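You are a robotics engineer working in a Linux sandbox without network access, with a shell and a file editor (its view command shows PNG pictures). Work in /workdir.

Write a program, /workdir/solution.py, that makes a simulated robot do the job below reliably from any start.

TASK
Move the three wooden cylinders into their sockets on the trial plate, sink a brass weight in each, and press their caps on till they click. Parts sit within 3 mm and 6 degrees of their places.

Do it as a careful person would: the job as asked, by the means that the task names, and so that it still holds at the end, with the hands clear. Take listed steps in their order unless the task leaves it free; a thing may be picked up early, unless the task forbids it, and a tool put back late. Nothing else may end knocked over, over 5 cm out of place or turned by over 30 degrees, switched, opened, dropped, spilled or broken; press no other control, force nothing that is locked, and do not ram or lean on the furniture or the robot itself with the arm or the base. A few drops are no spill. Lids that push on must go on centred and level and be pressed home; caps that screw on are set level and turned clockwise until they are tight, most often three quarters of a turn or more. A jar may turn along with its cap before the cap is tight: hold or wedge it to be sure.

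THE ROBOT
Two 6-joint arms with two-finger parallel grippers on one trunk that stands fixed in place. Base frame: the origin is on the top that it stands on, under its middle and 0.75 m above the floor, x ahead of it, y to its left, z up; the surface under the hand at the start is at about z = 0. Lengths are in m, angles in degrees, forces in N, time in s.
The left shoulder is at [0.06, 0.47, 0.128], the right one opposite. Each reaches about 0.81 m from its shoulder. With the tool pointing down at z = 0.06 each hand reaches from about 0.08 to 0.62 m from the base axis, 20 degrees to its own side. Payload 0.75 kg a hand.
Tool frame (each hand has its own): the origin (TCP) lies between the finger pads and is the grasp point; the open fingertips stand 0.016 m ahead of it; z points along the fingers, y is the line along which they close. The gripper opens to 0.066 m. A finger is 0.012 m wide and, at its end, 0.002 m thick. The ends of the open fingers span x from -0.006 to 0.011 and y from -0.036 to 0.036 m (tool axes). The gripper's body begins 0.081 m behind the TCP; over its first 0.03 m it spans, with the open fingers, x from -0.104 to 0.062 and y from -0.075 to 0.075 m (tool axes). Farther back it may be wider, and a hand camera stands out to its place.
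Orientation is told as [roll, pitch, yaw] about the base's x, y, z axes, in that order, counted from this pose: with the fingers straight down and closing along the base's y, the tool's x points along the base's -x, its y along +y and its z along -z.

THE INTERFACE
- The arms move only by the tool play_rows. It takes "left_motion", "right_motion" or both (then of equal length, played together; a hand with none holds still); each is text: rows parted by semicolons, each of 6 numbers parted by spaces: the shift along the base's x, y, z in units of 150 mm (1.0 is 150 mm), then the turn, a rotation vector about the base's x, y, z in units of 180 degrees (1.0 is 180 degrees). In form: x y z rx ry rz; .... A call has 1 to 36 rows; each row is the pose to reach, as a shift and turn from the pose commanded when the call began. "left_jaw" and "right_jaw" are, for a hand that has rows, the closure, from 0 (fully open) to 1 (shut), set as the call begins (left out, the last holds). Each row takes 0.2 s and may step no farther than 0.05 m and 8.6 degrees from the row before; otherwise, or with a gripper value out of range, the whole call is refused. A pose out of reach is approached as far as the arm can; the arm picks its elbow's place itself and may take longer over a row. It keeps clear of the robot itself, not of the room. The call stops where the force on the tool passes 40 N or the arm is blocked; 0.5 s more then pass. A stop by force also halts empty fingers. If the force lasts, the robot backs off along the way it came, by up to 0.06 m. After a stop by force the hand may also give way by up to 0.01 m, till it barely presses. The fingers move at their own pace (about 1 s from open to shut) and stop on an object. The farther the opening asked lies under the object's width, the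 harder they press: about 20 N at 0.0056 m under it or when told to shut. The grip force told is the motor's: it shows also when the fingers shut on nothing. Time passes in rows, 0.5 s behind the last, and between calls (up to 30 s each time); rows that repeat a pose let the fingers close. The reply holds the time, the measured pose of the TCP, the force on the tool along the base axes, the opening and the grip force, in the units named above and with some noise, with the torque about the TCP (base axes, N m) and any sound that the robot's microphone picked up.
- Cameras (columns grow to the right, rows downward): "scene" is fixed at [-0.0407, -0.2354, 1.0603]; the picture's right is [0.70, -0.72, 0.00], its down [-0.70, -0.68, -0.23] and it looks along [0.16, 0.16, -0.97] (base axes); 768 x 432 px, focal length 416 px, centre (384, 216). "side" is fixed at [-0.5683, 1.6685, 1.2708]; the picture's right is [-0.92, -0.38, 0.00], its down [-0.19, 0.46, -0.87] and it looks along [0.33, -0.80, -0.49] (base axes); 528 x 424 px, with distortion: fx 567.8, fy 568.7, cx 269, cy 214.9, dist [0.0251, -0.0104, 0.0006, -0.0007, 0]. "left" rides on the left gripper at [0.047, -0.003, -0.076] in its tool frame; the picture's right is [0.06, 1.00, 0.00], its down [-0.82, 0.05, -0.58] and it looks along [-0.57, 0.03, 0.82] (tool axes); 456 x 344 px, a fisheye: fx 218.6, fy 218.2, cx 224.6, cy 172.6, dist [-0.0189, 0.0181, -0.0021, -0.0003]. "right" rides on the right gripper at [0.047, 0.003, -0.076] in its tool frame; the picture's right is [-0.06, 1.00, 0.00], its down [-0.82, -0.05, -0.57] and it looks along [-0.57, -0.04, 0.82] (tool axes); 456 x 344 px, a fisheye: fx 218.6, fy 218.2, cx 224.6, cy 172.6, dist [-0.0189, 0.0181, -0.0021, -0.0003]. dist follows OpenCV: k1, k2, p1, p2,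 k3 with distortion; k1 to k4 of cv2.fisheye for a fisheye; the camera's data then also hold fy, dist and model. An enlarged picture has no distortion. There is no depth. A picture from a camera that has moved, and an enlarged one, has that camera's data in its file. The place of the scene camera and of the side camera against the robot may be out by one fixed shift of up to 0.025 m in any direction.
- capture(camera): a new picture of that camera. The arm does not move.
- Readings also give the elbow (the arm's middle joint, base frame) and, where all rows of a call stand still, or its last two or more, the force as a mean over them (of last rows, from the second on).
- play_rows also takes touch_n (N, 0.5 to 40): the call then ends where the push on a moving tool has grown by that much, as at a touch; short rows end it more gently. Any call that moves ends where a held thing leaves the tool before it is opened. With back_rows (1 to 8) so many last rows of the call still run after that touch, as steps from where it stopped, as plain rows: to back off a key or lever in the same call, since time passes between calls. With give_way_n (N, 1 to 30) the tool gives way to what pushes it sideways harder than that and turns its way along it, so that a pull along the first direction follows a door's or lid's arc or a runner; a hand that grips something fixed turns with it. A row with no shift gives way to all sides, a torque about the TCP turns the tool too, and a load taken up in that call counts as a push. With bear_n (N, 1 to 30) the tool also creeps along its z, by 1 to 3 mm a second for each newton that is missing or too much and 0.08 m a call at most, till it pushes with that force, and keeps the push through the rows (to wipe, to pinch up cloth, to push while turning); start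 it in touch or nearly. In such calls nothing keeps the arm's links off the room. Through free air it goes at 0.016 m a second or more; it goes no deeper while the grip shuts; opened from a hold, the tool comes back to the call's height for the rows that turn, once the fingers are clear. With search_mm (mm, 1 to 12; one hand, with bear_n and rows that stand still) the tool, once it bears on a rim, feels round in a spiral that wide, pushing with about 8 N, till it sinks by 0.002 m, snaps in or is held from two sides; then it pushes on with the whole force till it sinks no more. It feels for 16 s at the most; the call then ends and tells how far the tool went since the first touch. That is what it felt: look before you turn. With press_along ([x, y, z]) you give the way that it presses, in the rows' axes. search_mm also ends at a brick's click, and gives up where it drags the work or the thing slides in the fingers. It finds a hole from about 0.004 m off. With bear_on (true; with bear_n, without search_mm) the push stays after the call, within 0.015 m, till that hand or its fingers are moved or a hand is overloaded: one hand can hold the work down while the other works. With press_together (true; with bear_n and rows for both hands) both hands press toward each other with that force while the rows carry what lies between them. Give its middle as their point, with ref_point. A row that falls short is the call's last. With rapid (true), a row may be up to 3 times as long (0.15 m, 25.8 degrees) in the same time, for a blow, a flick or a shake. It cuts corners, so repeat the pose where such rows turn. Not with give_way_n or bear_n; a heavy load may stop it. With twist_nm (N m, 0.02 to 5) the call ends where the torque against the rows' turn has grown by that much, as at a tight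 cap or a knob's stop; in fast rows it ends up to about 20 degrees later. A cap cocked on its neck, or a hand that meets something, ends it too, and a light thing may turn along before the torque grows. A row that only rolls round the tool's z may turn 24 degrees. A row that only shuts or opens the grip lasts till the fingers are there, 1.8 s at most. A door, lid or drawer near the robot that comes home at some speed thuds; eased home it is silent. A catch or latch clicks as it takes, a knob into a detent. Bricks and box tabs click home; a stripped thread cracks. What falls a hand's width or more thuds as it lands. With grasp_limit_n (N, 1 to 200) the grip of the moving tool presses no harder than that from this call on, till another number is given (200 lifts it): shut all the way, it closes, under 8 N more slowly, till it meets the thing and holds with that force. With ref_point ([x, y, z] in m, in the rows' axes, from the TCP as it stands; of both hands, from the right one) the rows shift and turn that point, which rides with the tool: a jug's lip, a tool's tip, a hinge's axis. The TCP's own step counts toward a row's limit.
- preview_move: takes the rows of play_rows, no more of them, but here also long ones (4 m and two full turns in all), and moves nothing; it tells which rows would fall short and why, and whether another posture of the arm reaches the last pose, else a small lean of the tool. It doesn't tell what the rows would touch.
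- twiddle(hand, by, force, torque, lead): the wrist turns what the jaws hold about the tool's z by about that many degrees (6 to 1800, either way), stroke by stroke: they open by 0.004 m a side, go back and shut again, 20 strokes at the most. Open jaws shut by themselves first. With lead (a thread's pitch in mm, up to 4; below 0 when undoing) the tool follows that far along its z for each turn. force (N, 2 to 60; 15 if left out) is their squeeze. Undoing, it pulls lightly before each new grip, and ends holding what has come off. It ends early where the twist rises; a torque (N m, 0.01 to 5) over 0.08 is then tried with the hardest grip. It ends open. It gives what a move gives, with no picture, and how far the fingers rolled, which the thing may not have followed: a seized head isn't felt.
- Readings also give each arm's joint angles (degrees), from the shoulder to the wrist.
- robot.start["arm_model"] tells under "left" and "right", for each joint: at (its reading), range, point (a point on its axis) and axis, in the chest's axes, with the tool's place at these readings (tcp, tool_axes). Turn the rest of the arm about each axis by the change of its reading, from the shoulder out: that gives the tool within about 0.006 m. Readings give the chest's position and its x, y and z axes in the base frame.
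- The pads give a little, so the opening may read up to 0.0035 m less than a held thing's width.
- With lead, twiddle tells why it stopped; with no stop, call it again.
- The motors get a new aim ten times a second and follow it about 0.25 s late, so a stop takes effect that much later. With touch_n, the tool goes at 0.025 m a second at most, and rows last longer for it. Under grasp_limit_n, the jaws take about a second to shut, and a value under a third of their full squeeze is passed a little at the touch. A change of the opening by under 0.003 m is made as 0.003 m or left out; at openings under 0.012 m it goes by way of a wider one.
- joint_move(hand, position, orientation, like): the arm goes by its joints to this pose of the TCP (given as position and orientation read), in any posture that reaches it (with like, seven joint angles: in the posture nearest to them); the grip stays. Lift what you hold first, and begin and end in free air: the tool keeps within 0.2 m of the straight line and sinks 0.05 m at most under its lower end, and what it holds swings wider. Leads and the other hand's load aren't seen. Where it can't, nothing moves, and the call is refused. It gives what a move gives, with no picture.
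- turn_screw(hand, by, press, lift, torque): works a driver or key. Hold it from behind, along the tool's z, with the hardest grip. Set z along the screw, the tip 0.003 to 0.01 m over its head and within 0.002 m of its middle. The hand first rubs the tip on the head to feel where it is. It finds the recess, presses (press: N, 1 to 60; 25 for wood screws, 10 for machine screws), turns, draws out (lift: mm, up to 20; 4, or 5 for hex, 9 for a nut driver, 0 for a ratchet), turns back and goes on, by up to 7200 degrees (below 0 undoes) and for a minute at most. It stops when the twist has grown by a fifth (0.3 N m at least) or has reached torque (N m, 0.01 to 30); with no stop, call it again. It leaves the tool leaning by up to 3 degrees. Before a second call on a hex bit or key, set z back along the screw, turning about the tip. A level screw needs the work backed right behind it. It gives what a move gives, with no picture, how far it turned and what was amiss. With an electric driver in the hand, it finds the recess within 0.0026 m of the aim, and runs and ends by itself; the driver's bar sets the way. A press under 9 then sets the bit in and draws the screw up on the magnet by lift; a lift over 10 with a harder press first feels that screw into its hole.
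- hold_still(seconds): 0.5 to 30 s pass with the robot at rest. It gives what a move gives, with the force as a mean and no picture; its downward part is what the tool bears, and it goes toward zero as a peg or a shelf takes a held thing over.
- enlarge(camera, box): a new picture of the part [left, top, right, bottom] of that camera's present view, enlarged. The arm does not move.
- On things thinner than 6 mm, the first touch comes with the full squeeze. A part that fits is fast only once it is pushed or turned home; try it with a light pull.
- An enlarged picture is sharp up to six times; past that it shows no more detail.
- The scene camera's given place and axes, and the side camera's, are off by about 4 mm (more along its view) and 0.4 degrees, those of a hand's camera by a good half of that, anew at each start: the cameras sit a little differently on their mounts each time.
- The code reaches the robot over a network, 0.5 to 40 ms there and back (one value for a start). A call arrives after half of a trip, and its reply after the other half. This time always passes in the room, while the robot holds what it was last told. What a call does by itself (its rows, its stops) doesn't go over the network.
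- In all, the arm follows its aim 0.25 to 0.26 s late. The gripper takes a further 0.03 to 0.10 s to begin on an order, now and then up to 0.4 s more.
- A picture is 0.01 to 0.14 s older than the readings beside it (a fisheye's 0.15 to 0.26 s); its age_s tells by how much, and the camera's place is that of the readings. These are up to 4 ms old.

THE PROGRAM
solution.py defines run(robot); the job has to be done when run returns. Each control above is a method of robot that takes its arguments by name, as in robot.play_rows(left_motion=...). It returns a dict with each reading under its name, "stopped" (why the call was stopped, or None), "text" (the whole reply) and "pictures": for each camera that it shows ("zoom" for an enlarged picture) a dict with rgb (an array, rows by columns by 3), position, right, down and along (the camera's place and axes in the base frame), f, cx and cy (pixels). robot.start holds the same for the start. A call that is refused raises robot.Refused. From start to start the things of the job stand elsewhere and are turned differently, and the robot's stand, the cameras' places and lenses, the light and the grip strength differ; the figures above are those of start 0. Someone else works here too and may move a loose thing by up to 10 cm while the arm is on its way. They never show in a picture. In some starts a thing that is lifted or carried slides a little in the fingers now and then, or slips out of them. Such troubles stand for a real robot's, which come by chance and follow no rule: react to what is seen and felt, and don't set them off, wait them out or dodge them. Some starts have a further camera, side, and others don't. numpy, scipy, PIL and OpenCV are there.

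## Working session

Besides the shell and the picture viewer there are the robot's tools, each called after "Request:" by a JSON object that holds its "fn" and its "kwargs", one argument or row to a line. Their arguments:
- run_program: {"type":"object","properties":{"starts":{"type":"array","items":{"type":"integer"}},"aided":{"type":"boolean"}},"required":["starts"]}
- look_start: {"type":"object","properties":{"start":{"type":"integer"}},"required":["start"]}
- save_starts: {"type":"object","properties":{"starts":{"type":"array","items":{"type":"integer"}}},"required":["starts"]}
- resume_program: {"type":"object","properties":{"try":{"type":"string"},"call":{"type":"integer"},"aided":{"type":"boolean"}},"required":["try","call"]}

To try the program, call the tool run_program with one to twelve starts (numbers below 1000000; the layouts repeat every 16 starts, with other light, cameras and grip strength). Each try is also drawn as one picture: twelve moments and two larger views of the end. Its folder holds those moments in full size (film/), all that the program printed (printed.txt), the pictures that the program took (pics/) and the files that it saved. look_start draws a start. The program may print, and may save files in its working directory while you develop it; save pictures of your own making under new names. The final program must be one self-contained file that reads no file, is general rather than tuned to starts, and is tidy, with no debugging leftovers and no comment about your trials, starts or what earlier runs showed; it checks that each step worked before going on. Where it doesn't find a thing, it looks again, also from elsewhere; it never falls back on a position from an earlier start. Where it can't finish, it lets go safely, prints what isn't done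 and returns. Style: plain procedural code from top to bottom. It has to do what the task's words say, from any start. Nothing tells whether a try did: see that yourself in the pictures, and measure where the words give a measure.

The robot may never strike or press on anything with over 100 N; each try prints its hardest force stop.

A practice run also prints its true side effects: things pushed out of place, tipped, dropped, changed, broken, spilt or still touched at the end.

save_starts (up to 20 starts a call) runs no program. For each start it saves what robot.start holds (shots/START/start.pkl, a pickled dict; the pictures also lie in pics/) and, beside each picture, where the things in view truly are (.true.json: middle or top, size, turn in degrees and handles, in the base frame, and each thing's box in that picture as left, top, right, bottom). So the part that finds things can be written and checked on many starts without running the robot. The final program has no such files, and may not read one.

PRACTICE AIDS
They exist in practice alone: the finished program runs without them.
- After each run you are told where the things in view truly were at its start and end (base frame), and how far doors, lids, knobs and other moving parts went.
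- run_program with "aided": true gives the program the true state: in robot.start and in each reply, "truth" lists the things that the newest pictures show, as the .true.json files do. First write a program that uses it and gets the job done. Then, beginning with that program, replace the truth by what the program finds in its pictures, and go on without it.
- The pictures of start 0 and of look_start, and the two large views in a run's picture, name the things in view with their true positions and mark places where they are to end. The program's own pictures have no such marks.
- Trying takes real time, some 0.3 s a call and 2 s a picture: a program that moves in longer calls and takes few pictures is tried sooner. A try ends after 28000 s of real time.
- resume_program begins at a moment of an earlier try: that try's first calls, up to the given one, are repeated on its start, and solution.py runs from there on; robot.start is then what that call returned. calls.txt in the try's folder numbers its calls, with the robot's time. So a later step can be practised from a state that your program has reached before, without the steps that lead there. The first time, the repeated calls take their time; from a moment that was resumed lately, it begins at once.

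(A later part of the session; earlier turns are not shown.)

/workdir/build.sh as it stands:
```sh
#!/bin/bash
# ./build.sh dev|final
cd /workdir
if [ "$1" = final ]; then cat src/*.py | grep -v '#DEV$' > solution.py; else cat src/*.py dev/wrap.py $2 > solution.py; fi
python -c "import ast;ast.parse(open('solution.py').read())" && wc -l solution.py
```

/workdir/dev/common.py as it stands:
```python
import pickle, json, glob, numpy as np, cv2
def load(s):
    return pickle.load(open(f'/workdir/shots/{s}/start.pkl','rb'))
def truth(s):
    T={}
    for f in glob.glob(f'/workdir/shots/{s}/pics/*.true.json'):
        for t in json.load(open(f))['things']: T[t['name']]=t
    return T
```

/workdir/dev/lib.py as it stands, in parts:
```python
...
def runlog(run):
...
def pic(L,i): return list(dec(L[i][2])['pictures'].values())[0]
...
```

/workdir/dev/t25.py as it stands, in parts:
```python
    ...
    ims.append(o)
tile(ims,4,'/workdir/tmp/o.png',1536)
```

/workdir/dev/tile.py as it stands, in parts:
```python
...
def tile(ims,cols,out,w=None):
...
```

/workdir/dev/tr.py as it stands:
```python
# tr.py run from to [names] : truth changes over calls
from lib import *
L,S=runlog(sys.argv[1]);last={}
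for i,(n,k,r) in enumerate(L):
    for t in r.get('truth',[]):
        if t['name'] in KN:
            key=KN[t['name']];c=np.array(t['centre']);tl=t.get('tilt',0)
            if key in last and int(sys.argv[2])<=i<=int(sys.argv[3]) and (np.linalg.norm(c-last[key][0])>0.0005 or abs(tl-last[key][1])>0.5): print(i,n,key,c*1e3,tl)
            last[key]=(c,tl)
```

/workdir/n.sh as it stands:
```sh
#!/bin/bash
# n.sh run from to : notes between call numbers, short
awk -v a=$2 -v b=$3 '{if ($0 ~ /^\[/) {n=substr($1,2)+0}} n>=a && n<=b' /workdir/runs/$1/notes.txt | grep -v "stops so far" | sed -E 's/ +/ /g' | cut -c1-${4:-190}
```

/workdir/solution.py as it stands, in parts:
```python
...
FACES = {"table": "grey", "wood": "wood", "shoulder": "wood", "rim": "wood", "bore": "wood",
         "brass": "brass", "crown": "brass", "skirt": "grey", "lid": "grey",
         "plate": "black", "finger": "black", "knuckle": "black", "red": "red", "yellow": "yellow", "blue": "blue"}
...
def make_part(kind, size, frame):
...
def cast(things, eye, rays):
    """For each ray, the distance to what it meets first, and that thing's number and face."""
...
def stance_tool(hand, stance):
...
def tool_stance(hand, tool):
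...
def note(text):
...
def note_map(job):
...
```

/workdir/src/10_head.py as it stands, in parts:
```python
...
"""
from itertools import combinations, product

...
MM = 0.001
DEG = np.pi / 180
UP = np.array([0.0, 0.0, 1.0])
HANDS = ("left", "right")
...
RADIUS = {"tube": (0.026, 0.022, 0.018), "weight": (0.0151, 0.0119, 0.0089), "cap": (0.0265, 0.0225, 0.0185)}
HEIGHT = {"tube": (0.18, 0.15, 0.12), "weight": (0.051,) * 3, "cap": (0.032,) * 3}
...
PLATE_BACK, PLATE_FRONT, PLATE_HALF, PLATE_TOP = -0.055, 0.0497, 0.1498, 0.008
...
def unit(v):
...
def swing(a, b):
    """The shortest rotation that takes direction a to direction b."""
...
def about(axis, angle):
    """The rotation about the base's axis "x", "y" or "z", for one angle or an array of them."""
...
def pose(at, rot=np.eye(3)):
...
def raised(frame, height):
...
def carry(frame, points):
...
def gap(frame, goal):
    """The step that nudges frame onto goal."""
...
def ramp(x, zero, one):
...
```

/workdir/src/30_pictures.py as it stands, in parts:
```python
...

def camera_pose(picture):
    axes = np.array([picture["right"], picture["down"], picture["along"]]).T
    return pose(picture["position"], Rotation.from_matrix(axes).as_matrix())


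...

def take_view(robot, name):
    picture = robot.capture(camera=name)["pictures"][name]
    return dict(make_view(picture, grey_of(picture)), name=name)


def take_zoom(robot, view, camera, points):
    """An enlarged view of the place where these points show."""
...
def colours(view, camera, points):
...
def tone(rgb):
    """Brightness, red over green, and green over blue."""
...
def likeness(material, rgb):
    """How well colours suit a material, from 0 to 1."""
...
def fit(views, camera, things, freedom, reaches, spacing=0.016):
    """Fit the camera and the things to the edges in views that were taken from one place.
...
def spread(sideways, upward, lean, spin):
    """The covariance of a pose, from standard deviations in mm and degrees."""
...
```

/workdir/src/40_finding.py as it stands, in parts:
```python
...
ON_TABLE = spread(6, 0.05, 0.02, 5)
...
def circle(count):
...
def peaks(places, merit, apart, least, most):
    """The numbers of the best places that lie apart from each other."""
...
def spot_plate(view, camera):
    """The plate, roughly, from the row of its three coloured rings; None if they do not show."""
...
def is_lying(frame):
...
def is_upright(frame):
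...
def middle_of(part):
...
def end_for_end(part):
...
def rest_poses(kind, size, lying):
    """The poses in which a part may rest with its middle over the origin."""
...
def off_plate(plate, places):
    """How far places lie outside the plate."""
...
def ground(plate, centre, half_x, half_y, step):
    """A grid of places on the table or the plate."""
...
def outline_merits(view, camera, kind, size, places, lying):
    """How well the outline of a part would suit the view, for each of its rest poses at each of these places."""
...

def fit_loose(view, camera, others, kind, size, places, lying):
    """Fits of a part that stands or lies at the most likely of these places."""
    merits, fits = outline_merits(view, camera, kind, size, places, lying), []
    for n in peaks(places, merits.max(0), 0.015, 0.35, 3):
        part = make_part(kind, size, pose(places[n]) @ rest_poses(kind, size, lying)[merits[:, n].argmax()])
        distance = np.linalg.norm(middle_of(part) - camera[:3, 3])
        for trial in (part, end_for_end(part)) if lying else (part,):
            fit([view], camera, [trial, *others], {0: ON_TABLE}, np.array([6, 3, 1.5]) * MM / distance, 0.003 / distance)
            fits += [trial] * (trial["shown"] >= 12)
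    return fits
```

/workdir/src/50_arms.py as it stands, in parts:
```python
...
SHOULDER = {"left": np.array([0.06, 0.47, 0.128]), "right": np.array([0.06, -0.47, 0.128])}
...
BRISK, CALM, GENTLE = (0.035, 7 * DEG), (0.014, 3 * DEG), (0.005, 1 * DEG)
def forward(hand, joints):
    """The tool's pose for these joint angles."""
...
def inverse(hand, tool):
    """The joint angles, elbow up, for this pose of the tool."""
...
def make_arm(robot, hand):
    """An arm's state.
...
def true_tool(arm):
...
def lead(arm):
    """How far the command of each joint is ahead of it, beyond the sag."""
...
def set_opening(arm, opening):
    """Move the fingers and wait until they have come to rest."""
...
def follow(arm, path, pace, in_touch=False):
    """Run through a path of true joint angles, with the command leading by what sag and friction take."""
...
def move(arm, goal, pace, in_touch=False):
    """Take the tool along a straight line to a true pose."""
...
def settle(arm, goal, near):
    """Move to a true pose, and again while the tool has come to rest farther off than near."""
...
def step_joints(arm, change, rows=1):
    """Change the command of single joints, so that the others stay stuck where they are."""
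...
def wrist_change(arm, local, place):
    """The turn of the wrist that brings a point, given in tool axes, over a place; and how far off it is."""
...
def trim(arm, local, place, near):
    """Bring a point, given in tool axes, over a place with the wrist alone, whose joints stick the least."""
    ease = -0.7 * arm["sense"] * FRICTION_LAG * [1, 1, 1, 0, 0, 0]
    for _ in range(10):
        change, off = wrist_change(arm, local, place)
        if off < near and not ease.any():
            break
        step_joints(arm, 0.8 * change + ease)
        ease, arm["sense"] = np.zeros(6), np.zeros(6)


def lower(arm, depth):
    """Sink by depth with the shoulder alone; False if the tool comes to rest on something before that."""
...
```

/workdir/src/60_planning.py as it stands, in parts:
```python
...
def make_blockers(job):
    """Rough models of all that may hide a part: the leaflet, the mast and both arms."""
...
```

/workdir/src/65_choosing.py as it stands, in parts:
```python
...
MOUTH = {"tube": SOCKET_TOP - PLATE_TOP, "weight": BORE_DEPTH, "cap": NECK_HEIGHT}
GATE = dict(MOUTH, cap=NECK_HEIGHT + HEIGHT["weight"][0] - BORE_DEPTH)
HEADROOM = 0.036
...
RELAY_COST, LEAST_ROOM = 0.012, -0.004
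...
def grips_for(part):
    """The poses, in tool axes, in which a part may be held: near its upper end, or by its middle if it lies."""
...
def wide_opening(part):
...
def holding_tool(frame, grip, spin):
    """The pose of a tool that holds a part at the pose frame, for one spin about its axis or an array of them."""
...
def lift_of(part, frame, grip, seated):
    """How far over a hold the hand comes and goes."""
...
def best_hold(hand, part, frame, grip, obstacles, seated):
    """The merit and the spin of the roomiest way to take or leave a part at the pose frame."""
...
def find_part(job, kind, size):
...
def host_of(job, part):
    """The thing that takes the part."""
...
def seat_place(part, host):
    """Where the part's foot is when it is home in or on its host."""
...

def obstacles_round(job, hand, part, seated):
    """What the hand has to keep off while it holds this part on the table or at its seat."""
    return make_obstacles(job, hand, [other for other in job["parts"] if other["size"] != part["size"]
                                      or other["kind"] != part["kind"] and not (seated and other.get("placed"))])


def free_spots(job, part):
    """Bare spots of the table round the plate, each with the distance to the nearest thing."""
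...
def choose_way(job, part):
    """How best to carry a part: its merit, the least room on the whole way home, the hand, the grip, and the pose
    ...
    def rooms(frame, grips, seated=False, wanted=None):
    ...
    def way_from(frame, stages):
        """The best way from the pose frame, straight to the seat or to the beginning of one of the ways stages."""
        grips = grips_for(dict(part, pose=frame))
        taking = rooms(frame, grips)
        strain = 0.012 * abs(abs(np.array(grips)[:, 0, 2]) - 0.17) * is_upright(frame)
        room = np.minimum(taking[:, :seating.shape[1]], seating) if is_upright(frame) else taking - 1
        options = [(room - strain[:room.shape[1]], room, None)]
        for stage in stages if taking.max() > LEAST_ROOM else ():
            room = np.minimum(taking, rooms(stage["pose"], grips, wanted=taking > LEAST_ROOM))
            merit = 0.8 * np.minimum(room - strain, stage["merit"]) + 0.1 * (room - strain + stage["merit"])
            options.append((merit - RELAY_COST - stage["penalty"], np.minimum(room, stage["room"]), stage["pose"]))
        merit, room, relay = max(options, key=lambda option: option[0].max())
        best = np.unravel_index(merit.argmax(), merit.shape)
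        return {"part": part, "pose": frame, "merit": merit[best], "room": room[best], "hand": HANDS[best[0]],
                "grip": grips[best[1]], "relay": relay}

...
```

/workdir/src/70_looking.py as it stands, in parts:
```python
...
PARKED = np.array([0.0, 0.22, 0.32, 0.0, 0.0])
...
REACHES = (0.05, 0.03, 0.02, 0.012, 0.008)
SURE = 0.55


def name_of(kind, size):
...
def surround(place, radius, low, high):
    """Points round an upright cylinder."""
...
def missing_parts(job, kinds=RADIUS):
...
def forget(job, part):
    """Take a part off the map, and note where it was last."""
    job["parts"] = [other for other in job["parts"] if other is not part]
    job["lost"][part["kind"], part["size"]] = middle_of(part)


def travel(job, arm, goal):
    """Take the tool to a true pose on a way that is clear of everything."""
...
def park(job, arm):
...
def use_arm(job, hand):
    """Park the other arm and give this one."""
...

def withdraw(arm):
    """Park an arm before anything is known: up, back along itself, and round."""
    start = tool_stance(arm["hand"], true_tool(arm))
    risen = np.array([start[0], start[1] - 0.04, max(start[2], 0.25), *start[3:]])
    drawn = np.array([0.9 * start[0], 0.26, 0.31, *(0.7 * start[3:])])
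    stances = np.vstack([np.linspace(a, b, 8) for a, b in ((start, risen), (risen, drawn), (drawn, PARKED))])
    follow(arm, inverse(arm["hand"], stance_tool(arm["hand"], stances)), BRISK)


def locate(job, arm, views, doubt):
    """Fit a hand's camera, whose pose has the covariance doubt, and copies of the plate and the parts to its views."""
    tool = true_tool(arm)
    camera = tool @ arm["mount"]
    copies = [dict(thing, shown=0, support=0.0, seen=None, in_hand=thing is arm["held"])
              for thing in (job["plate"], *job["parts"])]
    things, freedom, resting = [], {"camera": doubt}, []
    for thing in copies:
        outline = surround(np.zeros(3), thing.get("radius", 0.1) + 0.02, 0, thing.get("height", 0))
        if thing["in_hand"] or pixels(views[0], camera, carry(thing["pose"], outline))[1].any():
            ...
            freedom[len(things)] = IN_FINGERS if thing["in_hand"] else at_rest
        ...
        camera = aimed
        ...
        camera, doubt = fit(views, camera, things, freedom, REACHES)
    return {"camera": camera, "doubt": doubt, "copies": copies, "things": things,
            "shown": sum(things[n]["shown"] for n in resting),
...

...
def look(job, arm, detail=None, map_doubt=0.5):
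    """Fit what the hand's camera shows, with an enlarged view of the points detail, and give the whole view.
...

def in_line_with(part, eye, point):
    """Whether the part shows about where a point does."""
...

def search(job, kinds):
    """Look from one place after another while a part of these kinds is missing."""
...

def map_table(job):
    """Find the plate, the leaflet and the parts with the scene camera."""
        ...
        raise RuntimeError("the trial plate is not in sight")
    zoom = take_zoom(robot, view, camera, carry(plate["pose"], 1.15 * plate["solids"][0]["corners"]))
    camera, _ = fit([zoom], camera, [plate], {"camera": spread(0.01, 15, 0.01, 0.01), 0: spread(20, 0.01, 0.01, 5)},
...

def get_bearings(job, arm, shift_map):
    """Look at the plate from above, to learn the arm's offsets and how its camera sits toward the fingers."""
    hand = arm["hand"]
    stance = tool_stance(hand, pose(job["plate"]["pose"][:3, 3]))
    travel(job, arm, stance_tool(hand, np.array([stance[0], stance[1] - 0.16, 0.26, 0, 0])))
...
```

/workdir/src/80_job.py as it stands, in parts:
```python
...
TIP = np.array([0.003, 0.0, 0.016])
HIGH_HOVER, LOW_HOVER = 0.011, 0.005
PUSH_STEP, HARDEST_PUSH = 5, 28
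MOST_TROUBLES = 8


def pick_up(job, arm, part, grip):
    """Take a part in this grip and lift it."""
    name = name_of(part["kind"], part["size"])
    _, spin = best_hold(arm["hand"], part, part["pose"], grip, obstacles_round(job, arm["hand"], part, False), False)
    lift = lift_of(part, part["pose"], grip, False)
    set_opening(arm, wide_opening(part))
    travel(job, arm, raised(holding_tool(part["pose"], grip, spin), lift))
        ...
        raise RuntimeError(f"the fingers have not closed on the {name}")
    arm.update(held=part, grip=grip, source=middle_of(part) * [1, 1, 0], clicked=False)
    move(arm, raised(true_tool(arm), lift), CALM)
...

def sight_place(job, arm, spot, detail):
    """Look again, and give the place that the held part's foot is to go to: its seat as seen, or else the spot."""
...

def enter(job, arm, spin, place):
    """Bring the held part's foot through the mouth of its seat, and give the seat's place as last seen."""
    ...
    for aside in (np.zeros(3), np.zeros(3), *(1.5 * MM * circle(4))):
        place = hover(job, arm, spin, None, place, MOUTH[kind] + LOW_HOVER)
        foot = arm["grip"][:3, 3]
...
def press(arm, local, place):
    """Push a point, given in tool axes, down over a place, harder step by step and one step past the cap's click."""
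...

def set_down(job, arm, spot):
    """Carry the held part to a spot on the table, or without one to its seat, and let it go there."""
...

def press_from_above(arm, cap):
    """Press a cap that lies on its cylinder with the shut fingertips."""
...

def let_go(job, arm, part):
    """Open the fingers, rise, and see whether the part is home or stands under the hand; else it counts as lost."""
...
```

```bash
cd /workdir && python - <<'E'
p='src/40_finding.py'; s=open(p).read()
i=s.index('def fit_loose')
s=s[:i]+'''def fit_loose(view, camera, others, kind, size, places, lying):
    """Fits of a part that stands or lies, either end first, at the most likely of these places."""
    merits, fits = outline_merits(view, camera, kind, size, places, lying), []
    for n in peaks(places, merits.max(0), 0.015, 0.35, 3):
        part = make_part(kind, size, pose(places[n]) @ rest_poses(kind, size, lying)[merits[:, n].argmax()])
        distance = np.linalg.norm(middle_of(part) - camera[:3, 3])
        for trial in (part,) if kind == "weight" else (part, end_for_end(part)):
            fit([view], camera, [trial, *others], {0: ON_TABLE}, np.array([6, 3, 1.5]) * MM / distance, 0.003 / distance)
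            fits += [trial] * (trial["shown"] >= 12)
    return fits


def presence(view, camera, part, others):
    """The share of a part that is in view, and the share of that which has the part's colour for no other reason."""
    eye, radius, height = camera[:3, 3], part["radius"], part["height"]
    levels = np.linspace(0.15, 0.95, 5)[:, None, None] * height * UP
    inner, outer = (carry(part["pose"], (r * circle(8) + levels).reshape(-1, 3)) for r in (0.65 * radius, radius + 0.006))
    _, owner, _ = cast([part, *others], eye, unit(np.vstack([inner, outer]) - eye))
    rgb, inside = colours(view, camera, inner)
    visible, beside = (owner[:len(inner)] == 0) & inside, outer[owner[len(inner):] != 0]
    if part["kind"] == "cap":
        light_beside = np.median(tone(colours(view, camera, beside)[0])[0])
        suits = likeness("grey", rgb) * ramp(tone(rgb)[0] / light_beside, 1.05, 1.25)
    else:
        material = "wood" if part["kind"] == "tube" else "brass"
        behind = cast(others, eye, unit(inner - eye))[2]
        suits = likeness(material, rgb) * [FACES[face] not in (material, "yellow") for face in behind]
    return visible.mean(), suits[visible].sum() / max(visible.sum(), 1)


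'''
open(p,'w').write(s)

p='src/50_arms.py'; s=open(p).read()
s=s.replace('''    for _ in range(10):
        change, off = wrist_change(arm, local, place)
        if off < near and not ease.any():''','''    for attempt in range(14):
        change, off = wrist_change(arm, local, place)
        if off < near + attempt * 0.1 * MM and not ease.any():''')
open(p,'w').write(s)

p='src/10_head.py'; s=open(p).read()
s=s.replace('from itertools','import time\nfrom contextlib import suppress\nfrom itertools')
open(p,'w').write(s)

p='src/30_pictures.py'; s=open(p).read()
s=s.replace('''def camera_pose(''','''PICTURE_AGE = 0.2


def camera_pose(''',1)
s=s.replace('''def take_view(robot, name):
''','''def take_view(robot, name):
    time.sleep(PICTURE_AGE)
''')
open(p,'w').write(s)

p='src/65_choosing.py'; s=open(p).read()
s=s.replace('''def obstacles_round(''','''def at_seat(job, part):
    return np.linalg.norm((middle_of(part) - seat_place(part, host_of(job, part)))[:2]) < 0.02


def obstacles_round(''')
s=s.replace('''        taking = rooms(frame, grips)
''','''        taking = rooms(frame, grips, at_seat(job, dict(part, pose=frame)))
''')
open(p,'w').write(s)

p='src/70_looking.py'; s=open(p).read()
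s=s.replace('''SURE = 0.55
''','''SURE = 0.55
WORST_ERROR = (0.045, 13 * DEG)
''')
s=s.replace('''    job["lost"][part["kind"], part["size"]] = middle_of(part)
''','''    job["lost"].add((part["kind"], part["size"]))
''').replace('"""Take a part off the map, and note where it was last."""','"""Take a part off the map; it may have fallen over."""')
s=s.replace('''    return {"camera": camera, "doubt": doubt''','''    error = gap(forward(arm["hand"], arm["joints"]), camera @ np.linalg.inv(arm["mount"]))
    if any(np.linalg.norm(error.reshape(2, 3), axis=1) > WORST_ERROR):
        for number in resting:
            things[number]["support"] = 0.0
    return {"camera": camera, "doubt": doubt''')
i=s.index('def in_line_with'); j=s.index('def search(')
s=s[:i]+'''def all_but(job, kind, size):
    """All that a picture may show besides this part."""
    return [job["plate"], *make_blockers(job), *(part for part in job["parts"] if (part["kind"], part["size"]) != (kind, size))]


def is_astray(job, view, camera, kind, size):
    """Whether a part is missing, or is loose and not where the view should show it."""
    part = find_part(job, kind, size)
    if part is None or "placed" in part or any(arm["held"] is part for arm in job["arms"].values()):
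        return part is None
    visible, filled = presence(view, camera, part, all_but(job, kind, size))
    return visible > 0.7 and filled < 0.2


def identify(job, view, camera, kind, sizes, place):
    """The part of this kind that an enlarged view shows near a place, or None."""
    fallen = [size for size in sizes if (kind, size) in job["lost"] or find_part(job, kind, size)]
    height = HEIGHT[kind][0]
    zoom = take_zoom(job["robot"], view, camera, surround(place, 0.045 + 0.4 * height * bool(fallen), 0, height))
    places, best, best_credit = ground(job["plate"], place, 0.03, 0.03, 0.002), None, SURE
    text = ""  #DEV
    for size, lying in [*product(sizes, [False]), *product(fallen, [True])]:
        others = all_but(job, kind, size)
        for part in fit_loose(zoom, camera, others, kind, size, places, lying):
            visible, filled = presence(zoom, camera, part, others)
            credit = part["support"] * ramp(visible, 0, 0.6) * ramp(filled, 0, 0.6)
            text += f" {size}{'U' if is_upright(part['pose']) else 'L' if lying else 'D'}:{part['support']:.2f},{visible:.1f},{filled:.1f}" * int(part["support"] > 0.5)  #DEV
            if credit > best_credit and (size in fallen or is_upright(part["pose"])):
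                best, best_credit = part, credit
    note(f"spot {kind} {place[:2].round(3)} {view['name']} {best_credit * bool(best):.2f}{text}")  #DEV
    return best


def spot_parts(job, view, camera):
    """Seek the parts that are astray in a view, and enter them in the map."""
    eye = camera[:3, 3]
    places = ground(job["plate"], job["plate"]["pose"][:3, 3] - (0.04, 0, 0), 0.36, 0.6, 0.003)
    for kind in RADIUS:
        sizes = [size for size in range(3) if is_astray(job, view, camera, kind, size)]
        for lying in (False, True):
            sought = [size for size in sizes if not lying or (kind, size) in job["lost"] or find_part(job, kind, size)]
            if not sought:
                break
            merit = np.max([outline_merits(view, camera, kind, size, places, lying).max(0) for size in sought], axis=0)
            likely, merit = places[merit > 0.35], merit[merit > 0.35]
            sights = likely + UP * (RADIUS[kind][1] if lying else 0.6 * HEIGHT[kind][2]) - eye
            others = all_but(job, kind, sought[0])
            depth, owner, face = cast(others, eye, unit(sights))
            alike = np.array([thing["kind"] == kind for thing in others] + [False])[owner] | (face == "yellow") & (kind == "weight")
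            for n in peaks(likely, merit * (depth > np.linalg.norm(sights, axis=1)) * ~alike, 0.025, 0, 4 + 2 * len(sizes)):
                part = sizes and identify(job, view, camera, kind, sizes, likely[n])
                if part:
                    sizes.remove(part["size"])
                    job["parts"] = [other for other in job["parts"] if other is not find_part(job, kind, part["size"])] + [part]


def survey(job):
    spot_parts(job, take_view(job["robot"], "scene"), job["scene"])


def look_round(job, arm):
    """Look for missing parts with the scene camera, and then with a hand's camera."""
    survey(job)
    if missing_parts(job):
        view = look(job, arm)
        spot_parts(job, view, true_tool(arm) @ arm["mount"])


'''+s[j:]
i=s.index('def map_table'); j=s.index('    zoom = take_zoom(robot, view, camera, carry(plate')
s=s[:i]+'''def peek_for_plate(robot, arm):
    """Swing a parked arm in, high over the table, and back; give the plate if its camera showed it."""
    stances = np.linspace(PARKED, PARKED - np.sign(SHOULDER[arm["hand"]][1]) * np.array([65 * DEG, 0, 0, 0, 0]), 12)
    path = inverse(arm["hand"], stance_tool(arm["hand"], stances))
    follow(arm, path, BRISK)
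    plate = spot_plate(take_view(robot, arm["hand"]), true_tool(arm) @ arm["mount"])
    follow(arm, path[::-1], BRISK)
    return plate


def map_table(job):
    """Find the plate, the leaflet and the parts with the scene camera."""
    robot = job["robot"]
    view, camera = take_view(robot, "scene"), camera_pose(robot.start["pictures"]["scene"])
    plate = spot_plate(view, camera)
    for arm in job["arms"].values():
        plate = plate or peek_for_plate(robot, arm)
    if plate is None:
        raise RuntimeError("the trial plate is not in sight")
'''+s[j:]
s=s.replace('''def get_bearings(job, arm, shift_map):
    """Look at the plate from above, to learn the arm's offsets and how its camera sits toward the fingers."""
    hand = arm["hand"]
''','''def get_bearings(job, hand):
    """Look at the plate from above, to learn the arm's offsets and how its camera sits toward the fingers.

    The map, which shares the scene camera's error, is shifted to suit the first arm.
    """
    arm, shift_map = use_arm(job, hand), hand == HANDS[0]
''')
open(p,'w').write(s)

p='src/80_job.py'; s=open(p).read()
s=s.replace('''    _, spin = best_hold(arm["hand"], part, part["pose"], grip, obstacles_round(job, arm["hand"], part, False), False)
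    lift = lift_of(part, part["pose"], grip, False)
''','''    seated = at_seat(job, part)
    _, spin = best_hold(arm["hand"], part, part["pose"], grip, obstacles_round(job, arm["hand"], part, seated), seated)
    lift = lift_of(part, part["pose"], grip, seated)
''')
s=s.replace('source=middle_of(part) * [1, 1, 0]','source=None if seated else part["pose"]')
i=s.index('def sight_place'); j=s.index('def enter(')
s=s[:i]+'''def sight_seat(job, arm, detail):
    """Look again, and give the place of the held part's seat as seen."""
    part = arm["held"]
    host = host_of(job, part)
    mouth = seat_place(part, host) + MOUTH[part["kind"]] * UP
    look(job, arm, surround(mouth, part["radius"] + 0.014, -0.015, 0.06) if detail else None)
    if host["seen"]["support"] < 0.4:
        raise RuntimeError(f"the seat of the {name_of(part['kind'], part['size'])} does not show")
    return seat_place(part, host["seen"])


def hover(job, arm, spin, place, height):
    """Hold the part upright with its foot this high over its seat's place, and give that place as last seen."""
    for attempt in range(6):
        settle(arm, holding_tool(pose(place + height * UP), arm["grip"], spin), 2.5 * MM)
        trim(arm, arm["grip"][:3, 3], place, 1.5 * MM)
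        place = sight_seat(job, arm, True)
        held = true_tool(arm) @ arm["grip"]
        off, lean = held[:3, 3] - place - height * UP, np.hypot(*held[:2, 2])
        note(f"  hover {height * 1e3:.0f} off {(off * 1e3).round(1)} lean {lean / DEG:.1f}")  #DEV
        if arm["clicked"] or max(np.hypot(*off[:2]) / (3 * MM), abs(off[2]) / (4 * MM), lean / (2 * DEG)) < 1 + attempt / 8:
            return place
    raise RuntimeError(f"the {arm['hand']} hand does not come to rest over its place")


'''+s[j:]
s=s.replace('hover(job, arm, spin, None, place,','hover(job, arm, spin, place,')
i=s.index('def set_down'); j=s.index('def press_from_above')
s=s[:i]+'''def carry_over(job, arm, frame, seated):
    """Carry the held part to a height over the pose frame, and give the spin that the hand has there."""
    hand, part = arm["hand"], arm["held"]
    _, spin = best_hold(hand, part, frame, arm["grip"], obstacles_round(job, hand, part, seated), seated)
    travel(job, arm, raised(holding_tool(frame, arm["grip"], spin), lift_of(part, frame, arm["grip"], seated)))
    return spin


def put_on_table(job, arm, frame):
    """Bring the held part to rest on the table at the pose frame."""
    spin = carry_over(job, arm, frame, False)
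    for height in (HEADROOM, HIGH_HOVER, LOW_HOVER):
        look(job, arm)
        settle(arm, raised(holding_tool(frame, arm["grip"], spin), height), 4 * MM)
    lower(arm, LOW_HOVER + 0.015)


def put_in_seat(job, arm):
    """Bring the held part into its seat: a tube to the bottom, a weight as far as the fingers go, a cap till it clicks."""
    part, kind = arm["held"], arm["held"]["kind"]
    spin = carry_over(job, arm, pose(seat_place(part, host_of(job, part))), True)
    place = hover(job, arm, spin, sight_seat(job, arm, False), GATE[kind] + HIGH_HOVER)
    place = enter(job, arm, spin, place)
    foot = arm["grip"][:3, 3]
    under_fingers = (TIP - foot) @ arm["grip"][:3, 2] - 3 * MM
    height = max(MOUTH[kind] - under_fingers, 0) if kind == "weight" else 2 * MM
    move(arm, holding_tool(pose(place + height * UP), arm["grip"], spin), GENTLE, True)
    trim(arm, foot, place, 2 * MM)
    note(f"  down {((carry(true_tool(arm), foot) - place) * 1e3).round(1)} for {height * 1e3:.0f}")  #DEV
    if kind != "weight":
        lower(arm, 0.012)
    if kind == "cap":
        press(arm, foot, place)


def set_down(job, arm, relay):
    """Leave the held part on the table at the pose relay, or without one in its seat."""
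    if relay is None:
        put_in_seat(job, arm)
    else:
        put_on_table(job, arm, relay)
    step_joints(arm, -lead(arm), 2)
    let_go(job, arm, arm["held"])


'''+s[j:]
i=s.index('def let_go')
s=s[:i]+'''def resting_pose(job, part):
    """The pose that a part is expected to come to when it is let go."""
    if at_seat(job, part):
        return pose(seat_place(part, host_of(job, part)))
    rot = part["pose"][:3, :3]
    axis = unit(rot[:, 2] * ([1, 1, 0] if is_lying(part["pose"]) else UP))
    middle = middle_of(part) * [1, 1, 0] + UP * (part["radius"] if is_lying(part["pose"]) else part["height"] / 2)
    middle[2] += PLATE_TOP * (off_plate(job["plate"], middle) < 0)
    return pose(middle - axis * part["height"] / 2, swing(rot[:, 2], axis) @ rot)


def find_perched(job, arm, part):
    """The pose of a part that has come to rest on the rim of its seat, or None."""
    view, camera = look(job, arm), true_tool(arm) @ arm["mount"]
    seat, others = seat_place(part, host_of(job, part)), all_but(job, part["kind"], part["size"])
    trials = [dict(part, pose=pose(seat + aside + (GATE[part["kind"]] - depth) * UP))
              for aside in (0, *(0.008 * circle(6))) for depth in (0, 0.012)]
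    for trial in trials:
        fit([view], camera, [trial, *others], {0: spread(4, 4, 5, 1)}, REACHES)
    best = max(trials, key=lambda trial: trial["support"] * (trial["shown"] > 30))
    note(f"  perched {best['support']:.2f} {((best['pose'][:3, 3] - seat) * 1e3).round(1)}")  #DEV
    return best["pose"] if best["support"] > 0.7 else None


def let_go(job, arm, part):
    """Open the fingers, rise, and see whether the part is home or rests under the hand; else it counts as lost."""
    if arm["held"]:
        part["pose"] = resting_pose(job, dict(part, pose=true_tool(arm) @ arm["grip"]))
    arm["held"], seated = None, at_seat(job, part)
    set_opening(arm, wide_opening(part))
    top = middle_of(part) + UP * (part["radius"] if is_lying(part["pose"]) else part["height"] / 2)
    move(arm, raised(true_tool(arm), max(top[2] + HEADROOM - carry(true_tool(arm), TIP)[2], 0)), CALM)
    detail = surround(top, 0.04, -0.04, 0.01) if seated else None
    look(job, arm, detail)
    if seated and part["kind"] == "cap" and not arm["clicked"] and is_home(job, part, 5 * MM):
        press_from_above(arm, part)
        set_opening(arm, wide_opening(part))
        look(job, arm, detail)
    note(f"  left: seated {seated} support {part['seen']['support']:.2f} home {is_home(job, part, 3 * MM)} clicked {arm['clicked']}")  #DEV
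    if is_home(job, part, 3 * MM):
        part.update(placed=True, clicked=arm["clicked"], pose=resting_pose(job, part))
        return
    frame = find_perched(job, arm, part) if seated else part["seen"]["pose"] if part["seen"]["support"] > SURE else None
    if frame is None:
        forget(job, part)
        look_round(job, arm)
    else:
        part["pose"] = frame


def is_home(job, part, near):
    """Whether the last look showed the part this near to its seat."""
    off = part["seen"]["pose"][:3, 3] - seat_place(part, host_of(job, part)["seen"])
    return part["seen"]["support"] > SURE and np.linalg.norm(off) < near


def recover(job, arm, part):
    """After a trouble with a part: put it back if it is still held, and get the hand clear of it."""
    if arm["held"] and arm["opening"] > part["radius"] and not arm["clicked"]:
        move(arm, raised(true_tool(arm), HEADROOM), CALM)
        set_down(job, arm, arm["source"])
    elif part is find_part(job, part["kind"], part["size"]):
        let_go(job, arm, part)


def carry_next(job, kind):
    """Move one loose part of this kind, the easiest to get at, to its seat or to where it can get there from."""
    if not unplaced(job, kind):
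        return
    survey(job)
    search(job, [kind])
    ways = [choose_way(job, part) for part in job["parts"] if part["kind"] == kind and "placed" not in part]
    if not ways:
        raise RuntimeError(f"the {name_of(*missing_parts(job, [kind])[0])} is nowhere to be seen")
    way = max(ways, key=lambda way: way["merit"] - 2 * MM * way["part"]["size"])
    part = way["part"]
    note(f"== {name_of(kind, part['size'])} {way['hand']} tilt {np.arctan2(-way['grip'][0, 2], -way['grip'][2, 2]) / DEG:.0f} room {way['room'] * 1e3:.0f} from {middle_of(part).round(3)} {way['pose'][:3, 2].round(1)} relay {None if way['relay'] is None else (way['relay'][:3, 3].round(3), way['relay'][:3, 2].round(1))}")  #DEV
    if way["room"] < LEAST_ROOM:
        raise RuntimeError(f"the {name_of(kind, part['size'])} is out of reach")
    arm = use_arm(job, way["hand"])
    job["busy"], part["pose"] = (arm, part), way["pose"]
    pick_up(job, arm, part, way["grip"])
    survey(job)
    set_down(job, arm, way["relay"])
    job["busy"] = None


# ---------------------------------------------------------------- the job

MOST_TROUBLES = 16


def unplaced(job, kind):
    return [size for size in range(3) if "placed" not in (find_part(job, kind, size) or {})]


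def persist(job, step, *arguments):
    """Do a step of the job; after a trouble, clear that up and begin the step anew."""
    while True:
        try:
            if job["busy"]:
                recover(job, *job["busy"])
                job["busy"] = None
            return step(job, *arguments)
        except (RuntimeError, job["robot"].Refused) as trouble:
            print(f"Trouble: {trouble}")
            note(f"TROUBLE {trouble}")  #DEV
            job["troubles"] += 1
            if job["troubles"] > MOST_TROUBLES:
                raise


def clear_hand(job, arm):
    """Park an arm; what it still holds is first lowered until it rests, and let go."""
    if arm["held"]:
        while lower(arm, 0.02):
            pass
        step_joints(arm, -lead(arm), 2)
        let_go(job, arm, arm["held"])
    park(job, arm)


def report(job):
    undone = [f"the {name_of(kind, size)} is not in its place" for kind in RADIUS for size in unplaced(job, kind)]
    undone += [f"the {name_of('cap', part['size'])} has not clicked" for part in job["parts"]
               if part["kind"] == "cap" and "placed" in part and not part["clicked"]]
    print("Not done: " + "; ".join(undone) if undone else "All three cylinders are in their sockets, weighted and capped.")


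def run(robot):
    arms = {hand: make_arm(robot, hand) for hand in HANDS}
    job = {"robot": robot, "arms": arms, "parts": [], "lost": set(), "busy": None, "troubles": 0}
    with suppress(RuntimeError, robot.Refused):
        for hand in HANDS:
            persist(job, withdraw, hand)
        persist(job, map_table)
        for hand in HANDS:
            persist(job, get_bearings, hand)
        persist(job, search, RADIUS)
        note_map(job)  #DEV
        for kind in RADIUS:
            while unplaced(job, kind):
                persist(job, carry_next, kind)
    job["busy"] = None
    for arm in arms.values() if "plate" in job else ():
        with suppress(RuntimeError, robot.Refused):
            persist(job, clear_hand, arm)
    report(job)
'''
s=s.replace("MOST_TROUBLES = 8\n","")
open(p,'w').write(s)
p='src/70_looking.py'; s=open(p).read()
s=s.replace('''def withdraw(arm):
    """Park an arm before anything is known: up, back along itself, and round."""
    start = tool_stance(arm["hand"], true_tool(arm))''','''def withdraw(job, hand):
    """Park an arm before anything is known: up, back along itself, and round."""
    arm = job["arms"][hand]
    start = tool_stance(hand, true_tool(arm))''').replace('''    follow(arm, inverse(arm["hand"], stance_tool(arm["hand"], stances)), BRISK)


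def locate''','''    follow(arm, inverse(hand, stance_tool(hand, stances)), BRISK)


def locate''')
open(p,'w').write(s)
E
cat > dev/flakes.py <<'E'
# undefined and unused global names in solution.py
import ast,builtins,sys,symtable
src=open('/workdir/solution.py').read(); top=symtable.symtable(src,'s','exec')
G={s.get_name() for s in top.get_symbols() if s.is_assigned() or s.is_imported() or s.is_namespace()}; used=set()
def walk(t):
    for s in t.get_symbols():
        if s.is_referenced() and (s.is_global() or t is top):
            used.add(s.get_name())
            if s.get_name() not in G and not hasattr(builtins,s.get_name()): print('UNDEFINED',t.get_name(),s.get_name())
        if t is not top and s.is_local() and not s.is_referenced() and not s.get_name().startswith(('_','.')) and not any(s.get_name() in [x.get_name() for x in c.get_symbols()] for c in t.get_children()): print('unused local',t.get_name(),s.get_name())
    for c in t.get_children(): walk(c)
walk(top); print('unused',G-used)
E
./build.sh final && python dev/flakes.py; ./build.sh dev
```

```text
1685 solution.py
unused local make_fingers opening
unused local make_fingers side
unused local some rows
unused local spot_plate grid
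unused local follow pace
unused local follow stations
unused local straight_path start
unused local straight_path goal
unused local load_balls grip
unused local grips_for level
unused local obstacles_round part
unused local obstacles_round seated
unused local choose_way headings
unused local rooms frame
unused local rooms grips
unused local rooms seated
unused local rooms wanted
unused local rooms side
unused local rooms hand
unused local surround place
unused local surround radius
unused local missing_parts job
unused local find_perched seat
unused local unplaced job
unused local unplaced kind
unused {'run'}
1779 solution.py
```

```bash
cd /workdir && cat > dev/x_topple.py <<'E'


def topple(job, kind, size, how):
    part = find_part(job, kind, size)
    best = (-1,)
    base = rest_poses(kind, size, True)[0]
    for hand in HANDS:
        ob = obstacles_round(job, hand, part, False)
        grips = grips_for(part) if is_lying(part["pose"]) else grips_for(dict(part, pose=base))
        for grip in grips:
            a = best_hold(hand, part, part["pose"], grip, ob, False)[0]
            if a < 0.005: continue
            for spot, room, pen in free_spots(job, dict(part, pose=base))[:12]:
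                frames = [pose(spot, about("z", k * np.pi / 6)) @ base for k in range(12)] if how == "L" else [end_for_end(dict(part, pose=pose(spot)))["pose"]]
                for f in frames:
                    m = min(a, best_hold(hand, part, f, grip, ob, False)[0], room - part["height"] / 2 - 0.01) - pen
                    if m > best[0]: best = (m, hand, grip, f)
    note(f"== topple {kind}{size} {how} {best[0]:.3f}")
    if best[0] < 0: return
    arm = use_arm(job, best[1])
    job["busy"] = arm, part
    pick_up(job, arm, part, best[2])
    set_down(job, arm, best[3])
    job["busy"] = None
    look(job, arm, surround(middle_of(part), 0.04, -0.02, 0.02))
    park(job, arm)
    view = take_view(job["robot"], "scene")
    take_zoom(job["robot"], view, job["scene"], surround(middle_of(part), 0.05, -0.02, 0.02))
    note("shot")

def note_map(job):
    for a in (("cap", 0, "L"), ("cap", 0, "D"), ("cap", 2, "L"), ("weight", 2, "L"), ("tube", 1, "L")):
        if find_part(job, *a[:2]): persist(job, topple, *a)
    raise RuntimeError("enough")
MOST_TROUBLES = 4
E
./build.sh dev dev/x_topple.py
```

```text
1814 solution.py
```

Request:
{"fn": "run_program", "kwargs": {
  "starts": [5,12],
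  "aided": true
}}

```text
start 5: the program ran to its end; ended at 124 s after 107 calls; force stops 0; side effects: none; picture: runs/014_start5/film.png
truly, at the start (base frame, m): tall wooden cylinder middle [0.242, -0.398, 0.09], turned -1.0 degrees; large brass weight middle [0.265, 0.219, 0.026], turned 24.0 degrees; medium wooden cylinder middle [0.173, -0.024, 0.075], turned 127.0 degrees; medium brass weight middle [0.281, -0.266, 0.026], turned 167.0 degrees; short wooden cylinder middle [0.392, 0.113, 0.06], turned -100.0 degrees; small brass weight middle [0.31, -0.308, 0.026], turned 109.0 degrees; large cylinder cap middle [0.412, -0.35, 0.016], turned 165.0 degrees; medium cylinder cap middle [0.422, 0.024, 0.016], turned 109.0 degrees; small cylinder cap middle [0.451, -0.175, 0.016], turned 4.0 degrees; notebook middle [0.605, 0.43, 0.007], turned -84.0 degrees; oil can middle [0.645, 0.67, 0.093], turned -75.0 degrees; scrap tray middle [0.335, 0.83, 0.013], turned -90.0 degrees
truly, at the end (base frame, m): tall wooden cylinder middle [0.242, -0.398, 0.09], turned -1.0 degrees; large brass weight middle [0.265, 0.219, 0.026], turned 24.0 degrees; medium wooden cylinder middle [0.173, -0.024, 0.075], turned 127.0 degrees; medium brass weight middle [0.281, -0.266, 0.026], turned 167.0 degrees; short wooden cylinder middle [0.392, 0.113, 0.06], turned -100.0 degrees; small brass weight middle [0.31, -0.308, 0.026], turned 109.0 degrees; large cylinder cap middle [0.093, -0.096, 0.027], turned -32.0 degrees; medium cylinder cap middle [0.422, 0.024, 0.016], turned 109.0 degrees; small cylinder cap middle [0.451, -0.175, 0.016], turned 4.0 degrees
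Trouble: the large cap is not where it was
Trouble: the large cap is not where it was
Trouble: the large cap is not where it was
Trouble: the large cap is not where it was
Trouble: the large cap is not where it was
Not done: the large cylinder is not in its place; the medium cylinder is not in its place; the small cylinder is not in its place; the large weight is not in its place; the medium weight is not in its place; the small weight is not in its place; the large cap is not in its place; the medium cap is not in its place; the small cap is not in its place
[107 124s] END real 133 cpu 16

start 12: the program ran to its end; ended at 208 s after 168 calls; force stops 0; side effects: none; picture: runs/014_start12/film.png
truly, at the start (base frame, m): tall wooden cylinder middle [0.226, -0.105, 0.09], turned 111.0 degrees; large brass weight middle [0.435, 0.08, 0.026], turned 58.0 degrees; medium wooden cylinder middle [0.21, 0.187, 0.075], turned 59.0 degrees; medium brass weight middle [0.418, -0.118, 0.026], turned 65.0 degrees; short wooden cylinder middle [0.196, 0.006, 0.06], turned 68.0 degrees; small brass weight middle [0.405, -0.258, 0.026], turned 144.0 degrees; large cylinder cap middle [0.061, -0.171, 0.016], turned -91.0 degrees; medium cylinder cap middle [0.361, 0.255, 0.016], turned -50.0 degrees; small cylinder cap middle [0.421, -0.046, 0.016], turned 41.0 degrees; leaflet middle [0.614, -0.045, 0.133], turned -91.0 degrees
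truly, at the end (base frame, m): tall wooden cylinder middle [0.226, -0.105, 0.09], turned 111.0 degrees; large brass weight middle [0.435, 0.08, 0.026], turned 58.0 degrees; medium wooden cylinder middle [0.11, -0.231, 0.022], turned 89.0 degrees; medium brass weight middle [0.418, -0.118, 0.026], turned 65.0 degrees; short wooden cylinder middle [0.196, 0.006, 0.06], turned 68.0 degrees; small brass weight middle [0.117, -0.062, 0.009], turned -30.0 degrees; large cylinder cap middle [-0.061, -0.063, 0.027], turned -14.0 degrees; medium cylinder cap middle [0.361, 0.255, 0.016], turned -50.0 degrees; small cylinder cap middle [0.438, -0.007, 0.019], turned 178.0 degrees
Not done: the large cylinder is not in its place; the medium cylinder is not in its place; the small cylinder is not in its place; the large weight is not in its place; the medium weight is not in its place; the small weight is not in its place; the large cap is not in its place; the medium cap is not in its place; the small cap is not in its place
[168 208s] END real 216 cpu 18
```

```bash
cd /workdir && ./n.sh 014_start5 24 80 130 | grep -v travel; cd dev;  python tr.py 014_start5 40 107 | tail -12; ../n.sh 014_start12 24 170 150 | grep -E "==|shot|left:|spot"; python tr.py 014_start12 40 170 | grep -E "cap" | awk 'NR%3==0' | head -40
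```

```text
[24 26s] look [-0.6 -1.9 0.4] [ 0.5 0.2 -0.1] p:0.53/116 t1:0.75/8 w0:0.00/2 w1:0.71/28 w2:0.94/67 c0:0.91/89 c2:0.92/24
[24 26s] pick off [ 6.8 -3.5 -51.8 -0.9 -0.9 -1. ]
[27 29s] look [-0.5 -0.2 -0. ] [-0.2 -0. -0.1] p:0.79/61 w2:0.94/35 c0:0.89/90 c2:0.67/24
[27 29s] pick off [-0.9 1.4 -1.3 0.1 0.3 0.2]
[29 31s] look [-0.1 0.2 0.4] [-0.1 -0.1 0. ] p:1.00/7 w1:1.00/1 w2:1.00/28 c0:0.57/100 c2:0.58/24 c1:0.50/2
[29 31s] pick off [ 1.1 0.1 0.5 0.5 -0.3 -0.2]
[33 35s] opening 0.0515 for 0.053
[35 37s] look [-0.2 0.6 -0.6] [ 0.1 0.1 -0.2] p:0.54/98 t1:1.00/4 w1:0.84/19 w2:0.90/50 c0:1.00/2 grip [ 1.2 -0.8 10.1] [-51.3 -3.
[37 44s] look [ 2. -1.1 -2.1] [ 0.3 -0.7 0.7] p:0.96/124 t1:1.00/55 c0:0.90/93 grip [ 7.7 0.3 14.5] [-53.1 2.3]
[40 48s] look [0.5 0.1 0.7] [ 0.1 -0.1 -0.1] p:0.94/70 t1:0.98/41 c0:0.83/86 grip [ 3.7 -1.1 18.7] [-54.9 1.5]
[42 50s] look [-0. 0.3 0.6] [ 0. -0. 0.] p:1.00/22 t1:0.97/34 c0:0.87/78 grip [ 3.7 -0.9 18.7] [-55.4 1.6]
[52 61s] look [-2.1 -0.3 -0.7] [-0.2 0.2 0.3] p:0.91/180 t1:1.00/51
[52 61s] left: seated False support 0.00 home False clicked False
[54 61s] spot cap [ 0.098 -0.087] scene 0.62 0L:0.62,1.0,0.9
[56 61s] look [0.2 1. 1.1] [-0.1 0.1 -0.2] p:0.89/178 t1:1.00/52
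[60 72s] shot
[60 72s] == topple cap0 D 0.026
[65 83s] look [ 0.7 -0.1 -0.8] [-0.1 0. -0.2] p:0.89/152 t1:1.00/50
[65 83s] TROUBLE the large cap is not where it was
[69 86s] look [-0.3 -0.1 -0.2] [ 0.1 -0.1 0.1] p:0.88/164 t1:1.00/50
[69 86s] left: seated False support 0.00 home False clicked False
[71 86s] spot cap [ 0.095 -0.087] scene 0.66 0L:0.66,1.0,0.9
[71 86s] == topple cap0 D 0.026
[75 91s] look [ 0.2 -0.2 -0.4] [ 0. -0. -0.] p:0.88/152 t1:1.00/52
[75 91s] TROUBLE the large cap is not where it was
[79 94s] look [-0.3 -0.1 -0.1] [-0. -0. 0.] p:0.93/178 t1:0.98/53
[79 94s] left: seated False support 0.00 home False clicked False
41 play_rows ('cap', 0) [ 93. -95.  45.] 84
43 play_rows ('cap', 0) [ 95. -96.  37.] 83
44 play_rows ('cap', 0) [ 96. -98.  28.] 83
46 play_rows ('cap', 0) [ 96. -97.  28.] 83
48 play_rows ('cap', 0) [ 96. -96.  28.] 83
49 play_rows ('cap', 0) [ 93. -96.  27.] 90
[52 62s] left: seated False support 0.00 home False clicked False
[54 62s] spot cap [ 0.523 -0.145] scene 0.95 0D:0.69,1.0,0.3 0L:0.95,1.0,0.8
[60 72s] shot
[60 72s] == topple cap0 D -1.000
[60 72s] == topple cap2 L 0.013
[90 111s] left: seated False support 0.00 home False clicked False
[92 111s] spot cap [ 0.073 -0.1 ] scene 0.00
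[93 111s] spot cap [ 0.436 -0.01 ] scene 0.61 2U:0.61,0.9,0.9
[98 118s] shot
[98 118s] == topple weight2 L 0.021
[129 157s] left: seated False support 1.00 home False clicked False
[135 166s] shot
[135 166s] == topple tube1 L 0.029
[163 204s] left: seated False support 1.00 home False clicked False
[168 208s] shot
43 play_rows ('cap', 0) [  79. -100.   38.] 87
73 play_rows ('cap', 2) [420. -46.  16.] 0
78 capture ('cap', 2) [439. -20.  78.] 88
82 capture ('cap', 2) [439. -15.  30.] 91
85 play_rows ('cap', 2) [439. -10.  20.] 83
88 play_rows ('cap', 2) [438.  -7.  19.] 90
115 capture ('cap', 0) [ 32. -86.  27.] 90
```

```bash
cd /workdir/dev && cat > raw.py <<'E'
# raw.py cols width run:idx ...
from lib import *
C={};ims=[]
for a in sys.argv[3:]:
    r,i=a.split(':');C[r]=C.get(r) or runlog(r)[0];o=pic(C[r],int(i))['rgb'][:,:,::-1].copy();o=cv2.resize(o,None,fx=456/o.shape[0],fy=456/o.shape[0],interpolation=cv2.INTER_CUBIC)
    w=o.shape[1];o=o[:,max(0,w//2-280):w//2+280].copy();cv2.putText(o,a[-9:],(5,20),0,.7,(0,255,255),2);ims.append(o)
tile(ims,int(sys.argv[1]),'/workdir/tmp/o.png',int(sys.argv[2]))
E
python raw.py 3 1400 014_start5:54 014_start5:65 014_start12:54 014_start12:90 014_start12:93 014_start12:168
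```

```text
(no output)
```

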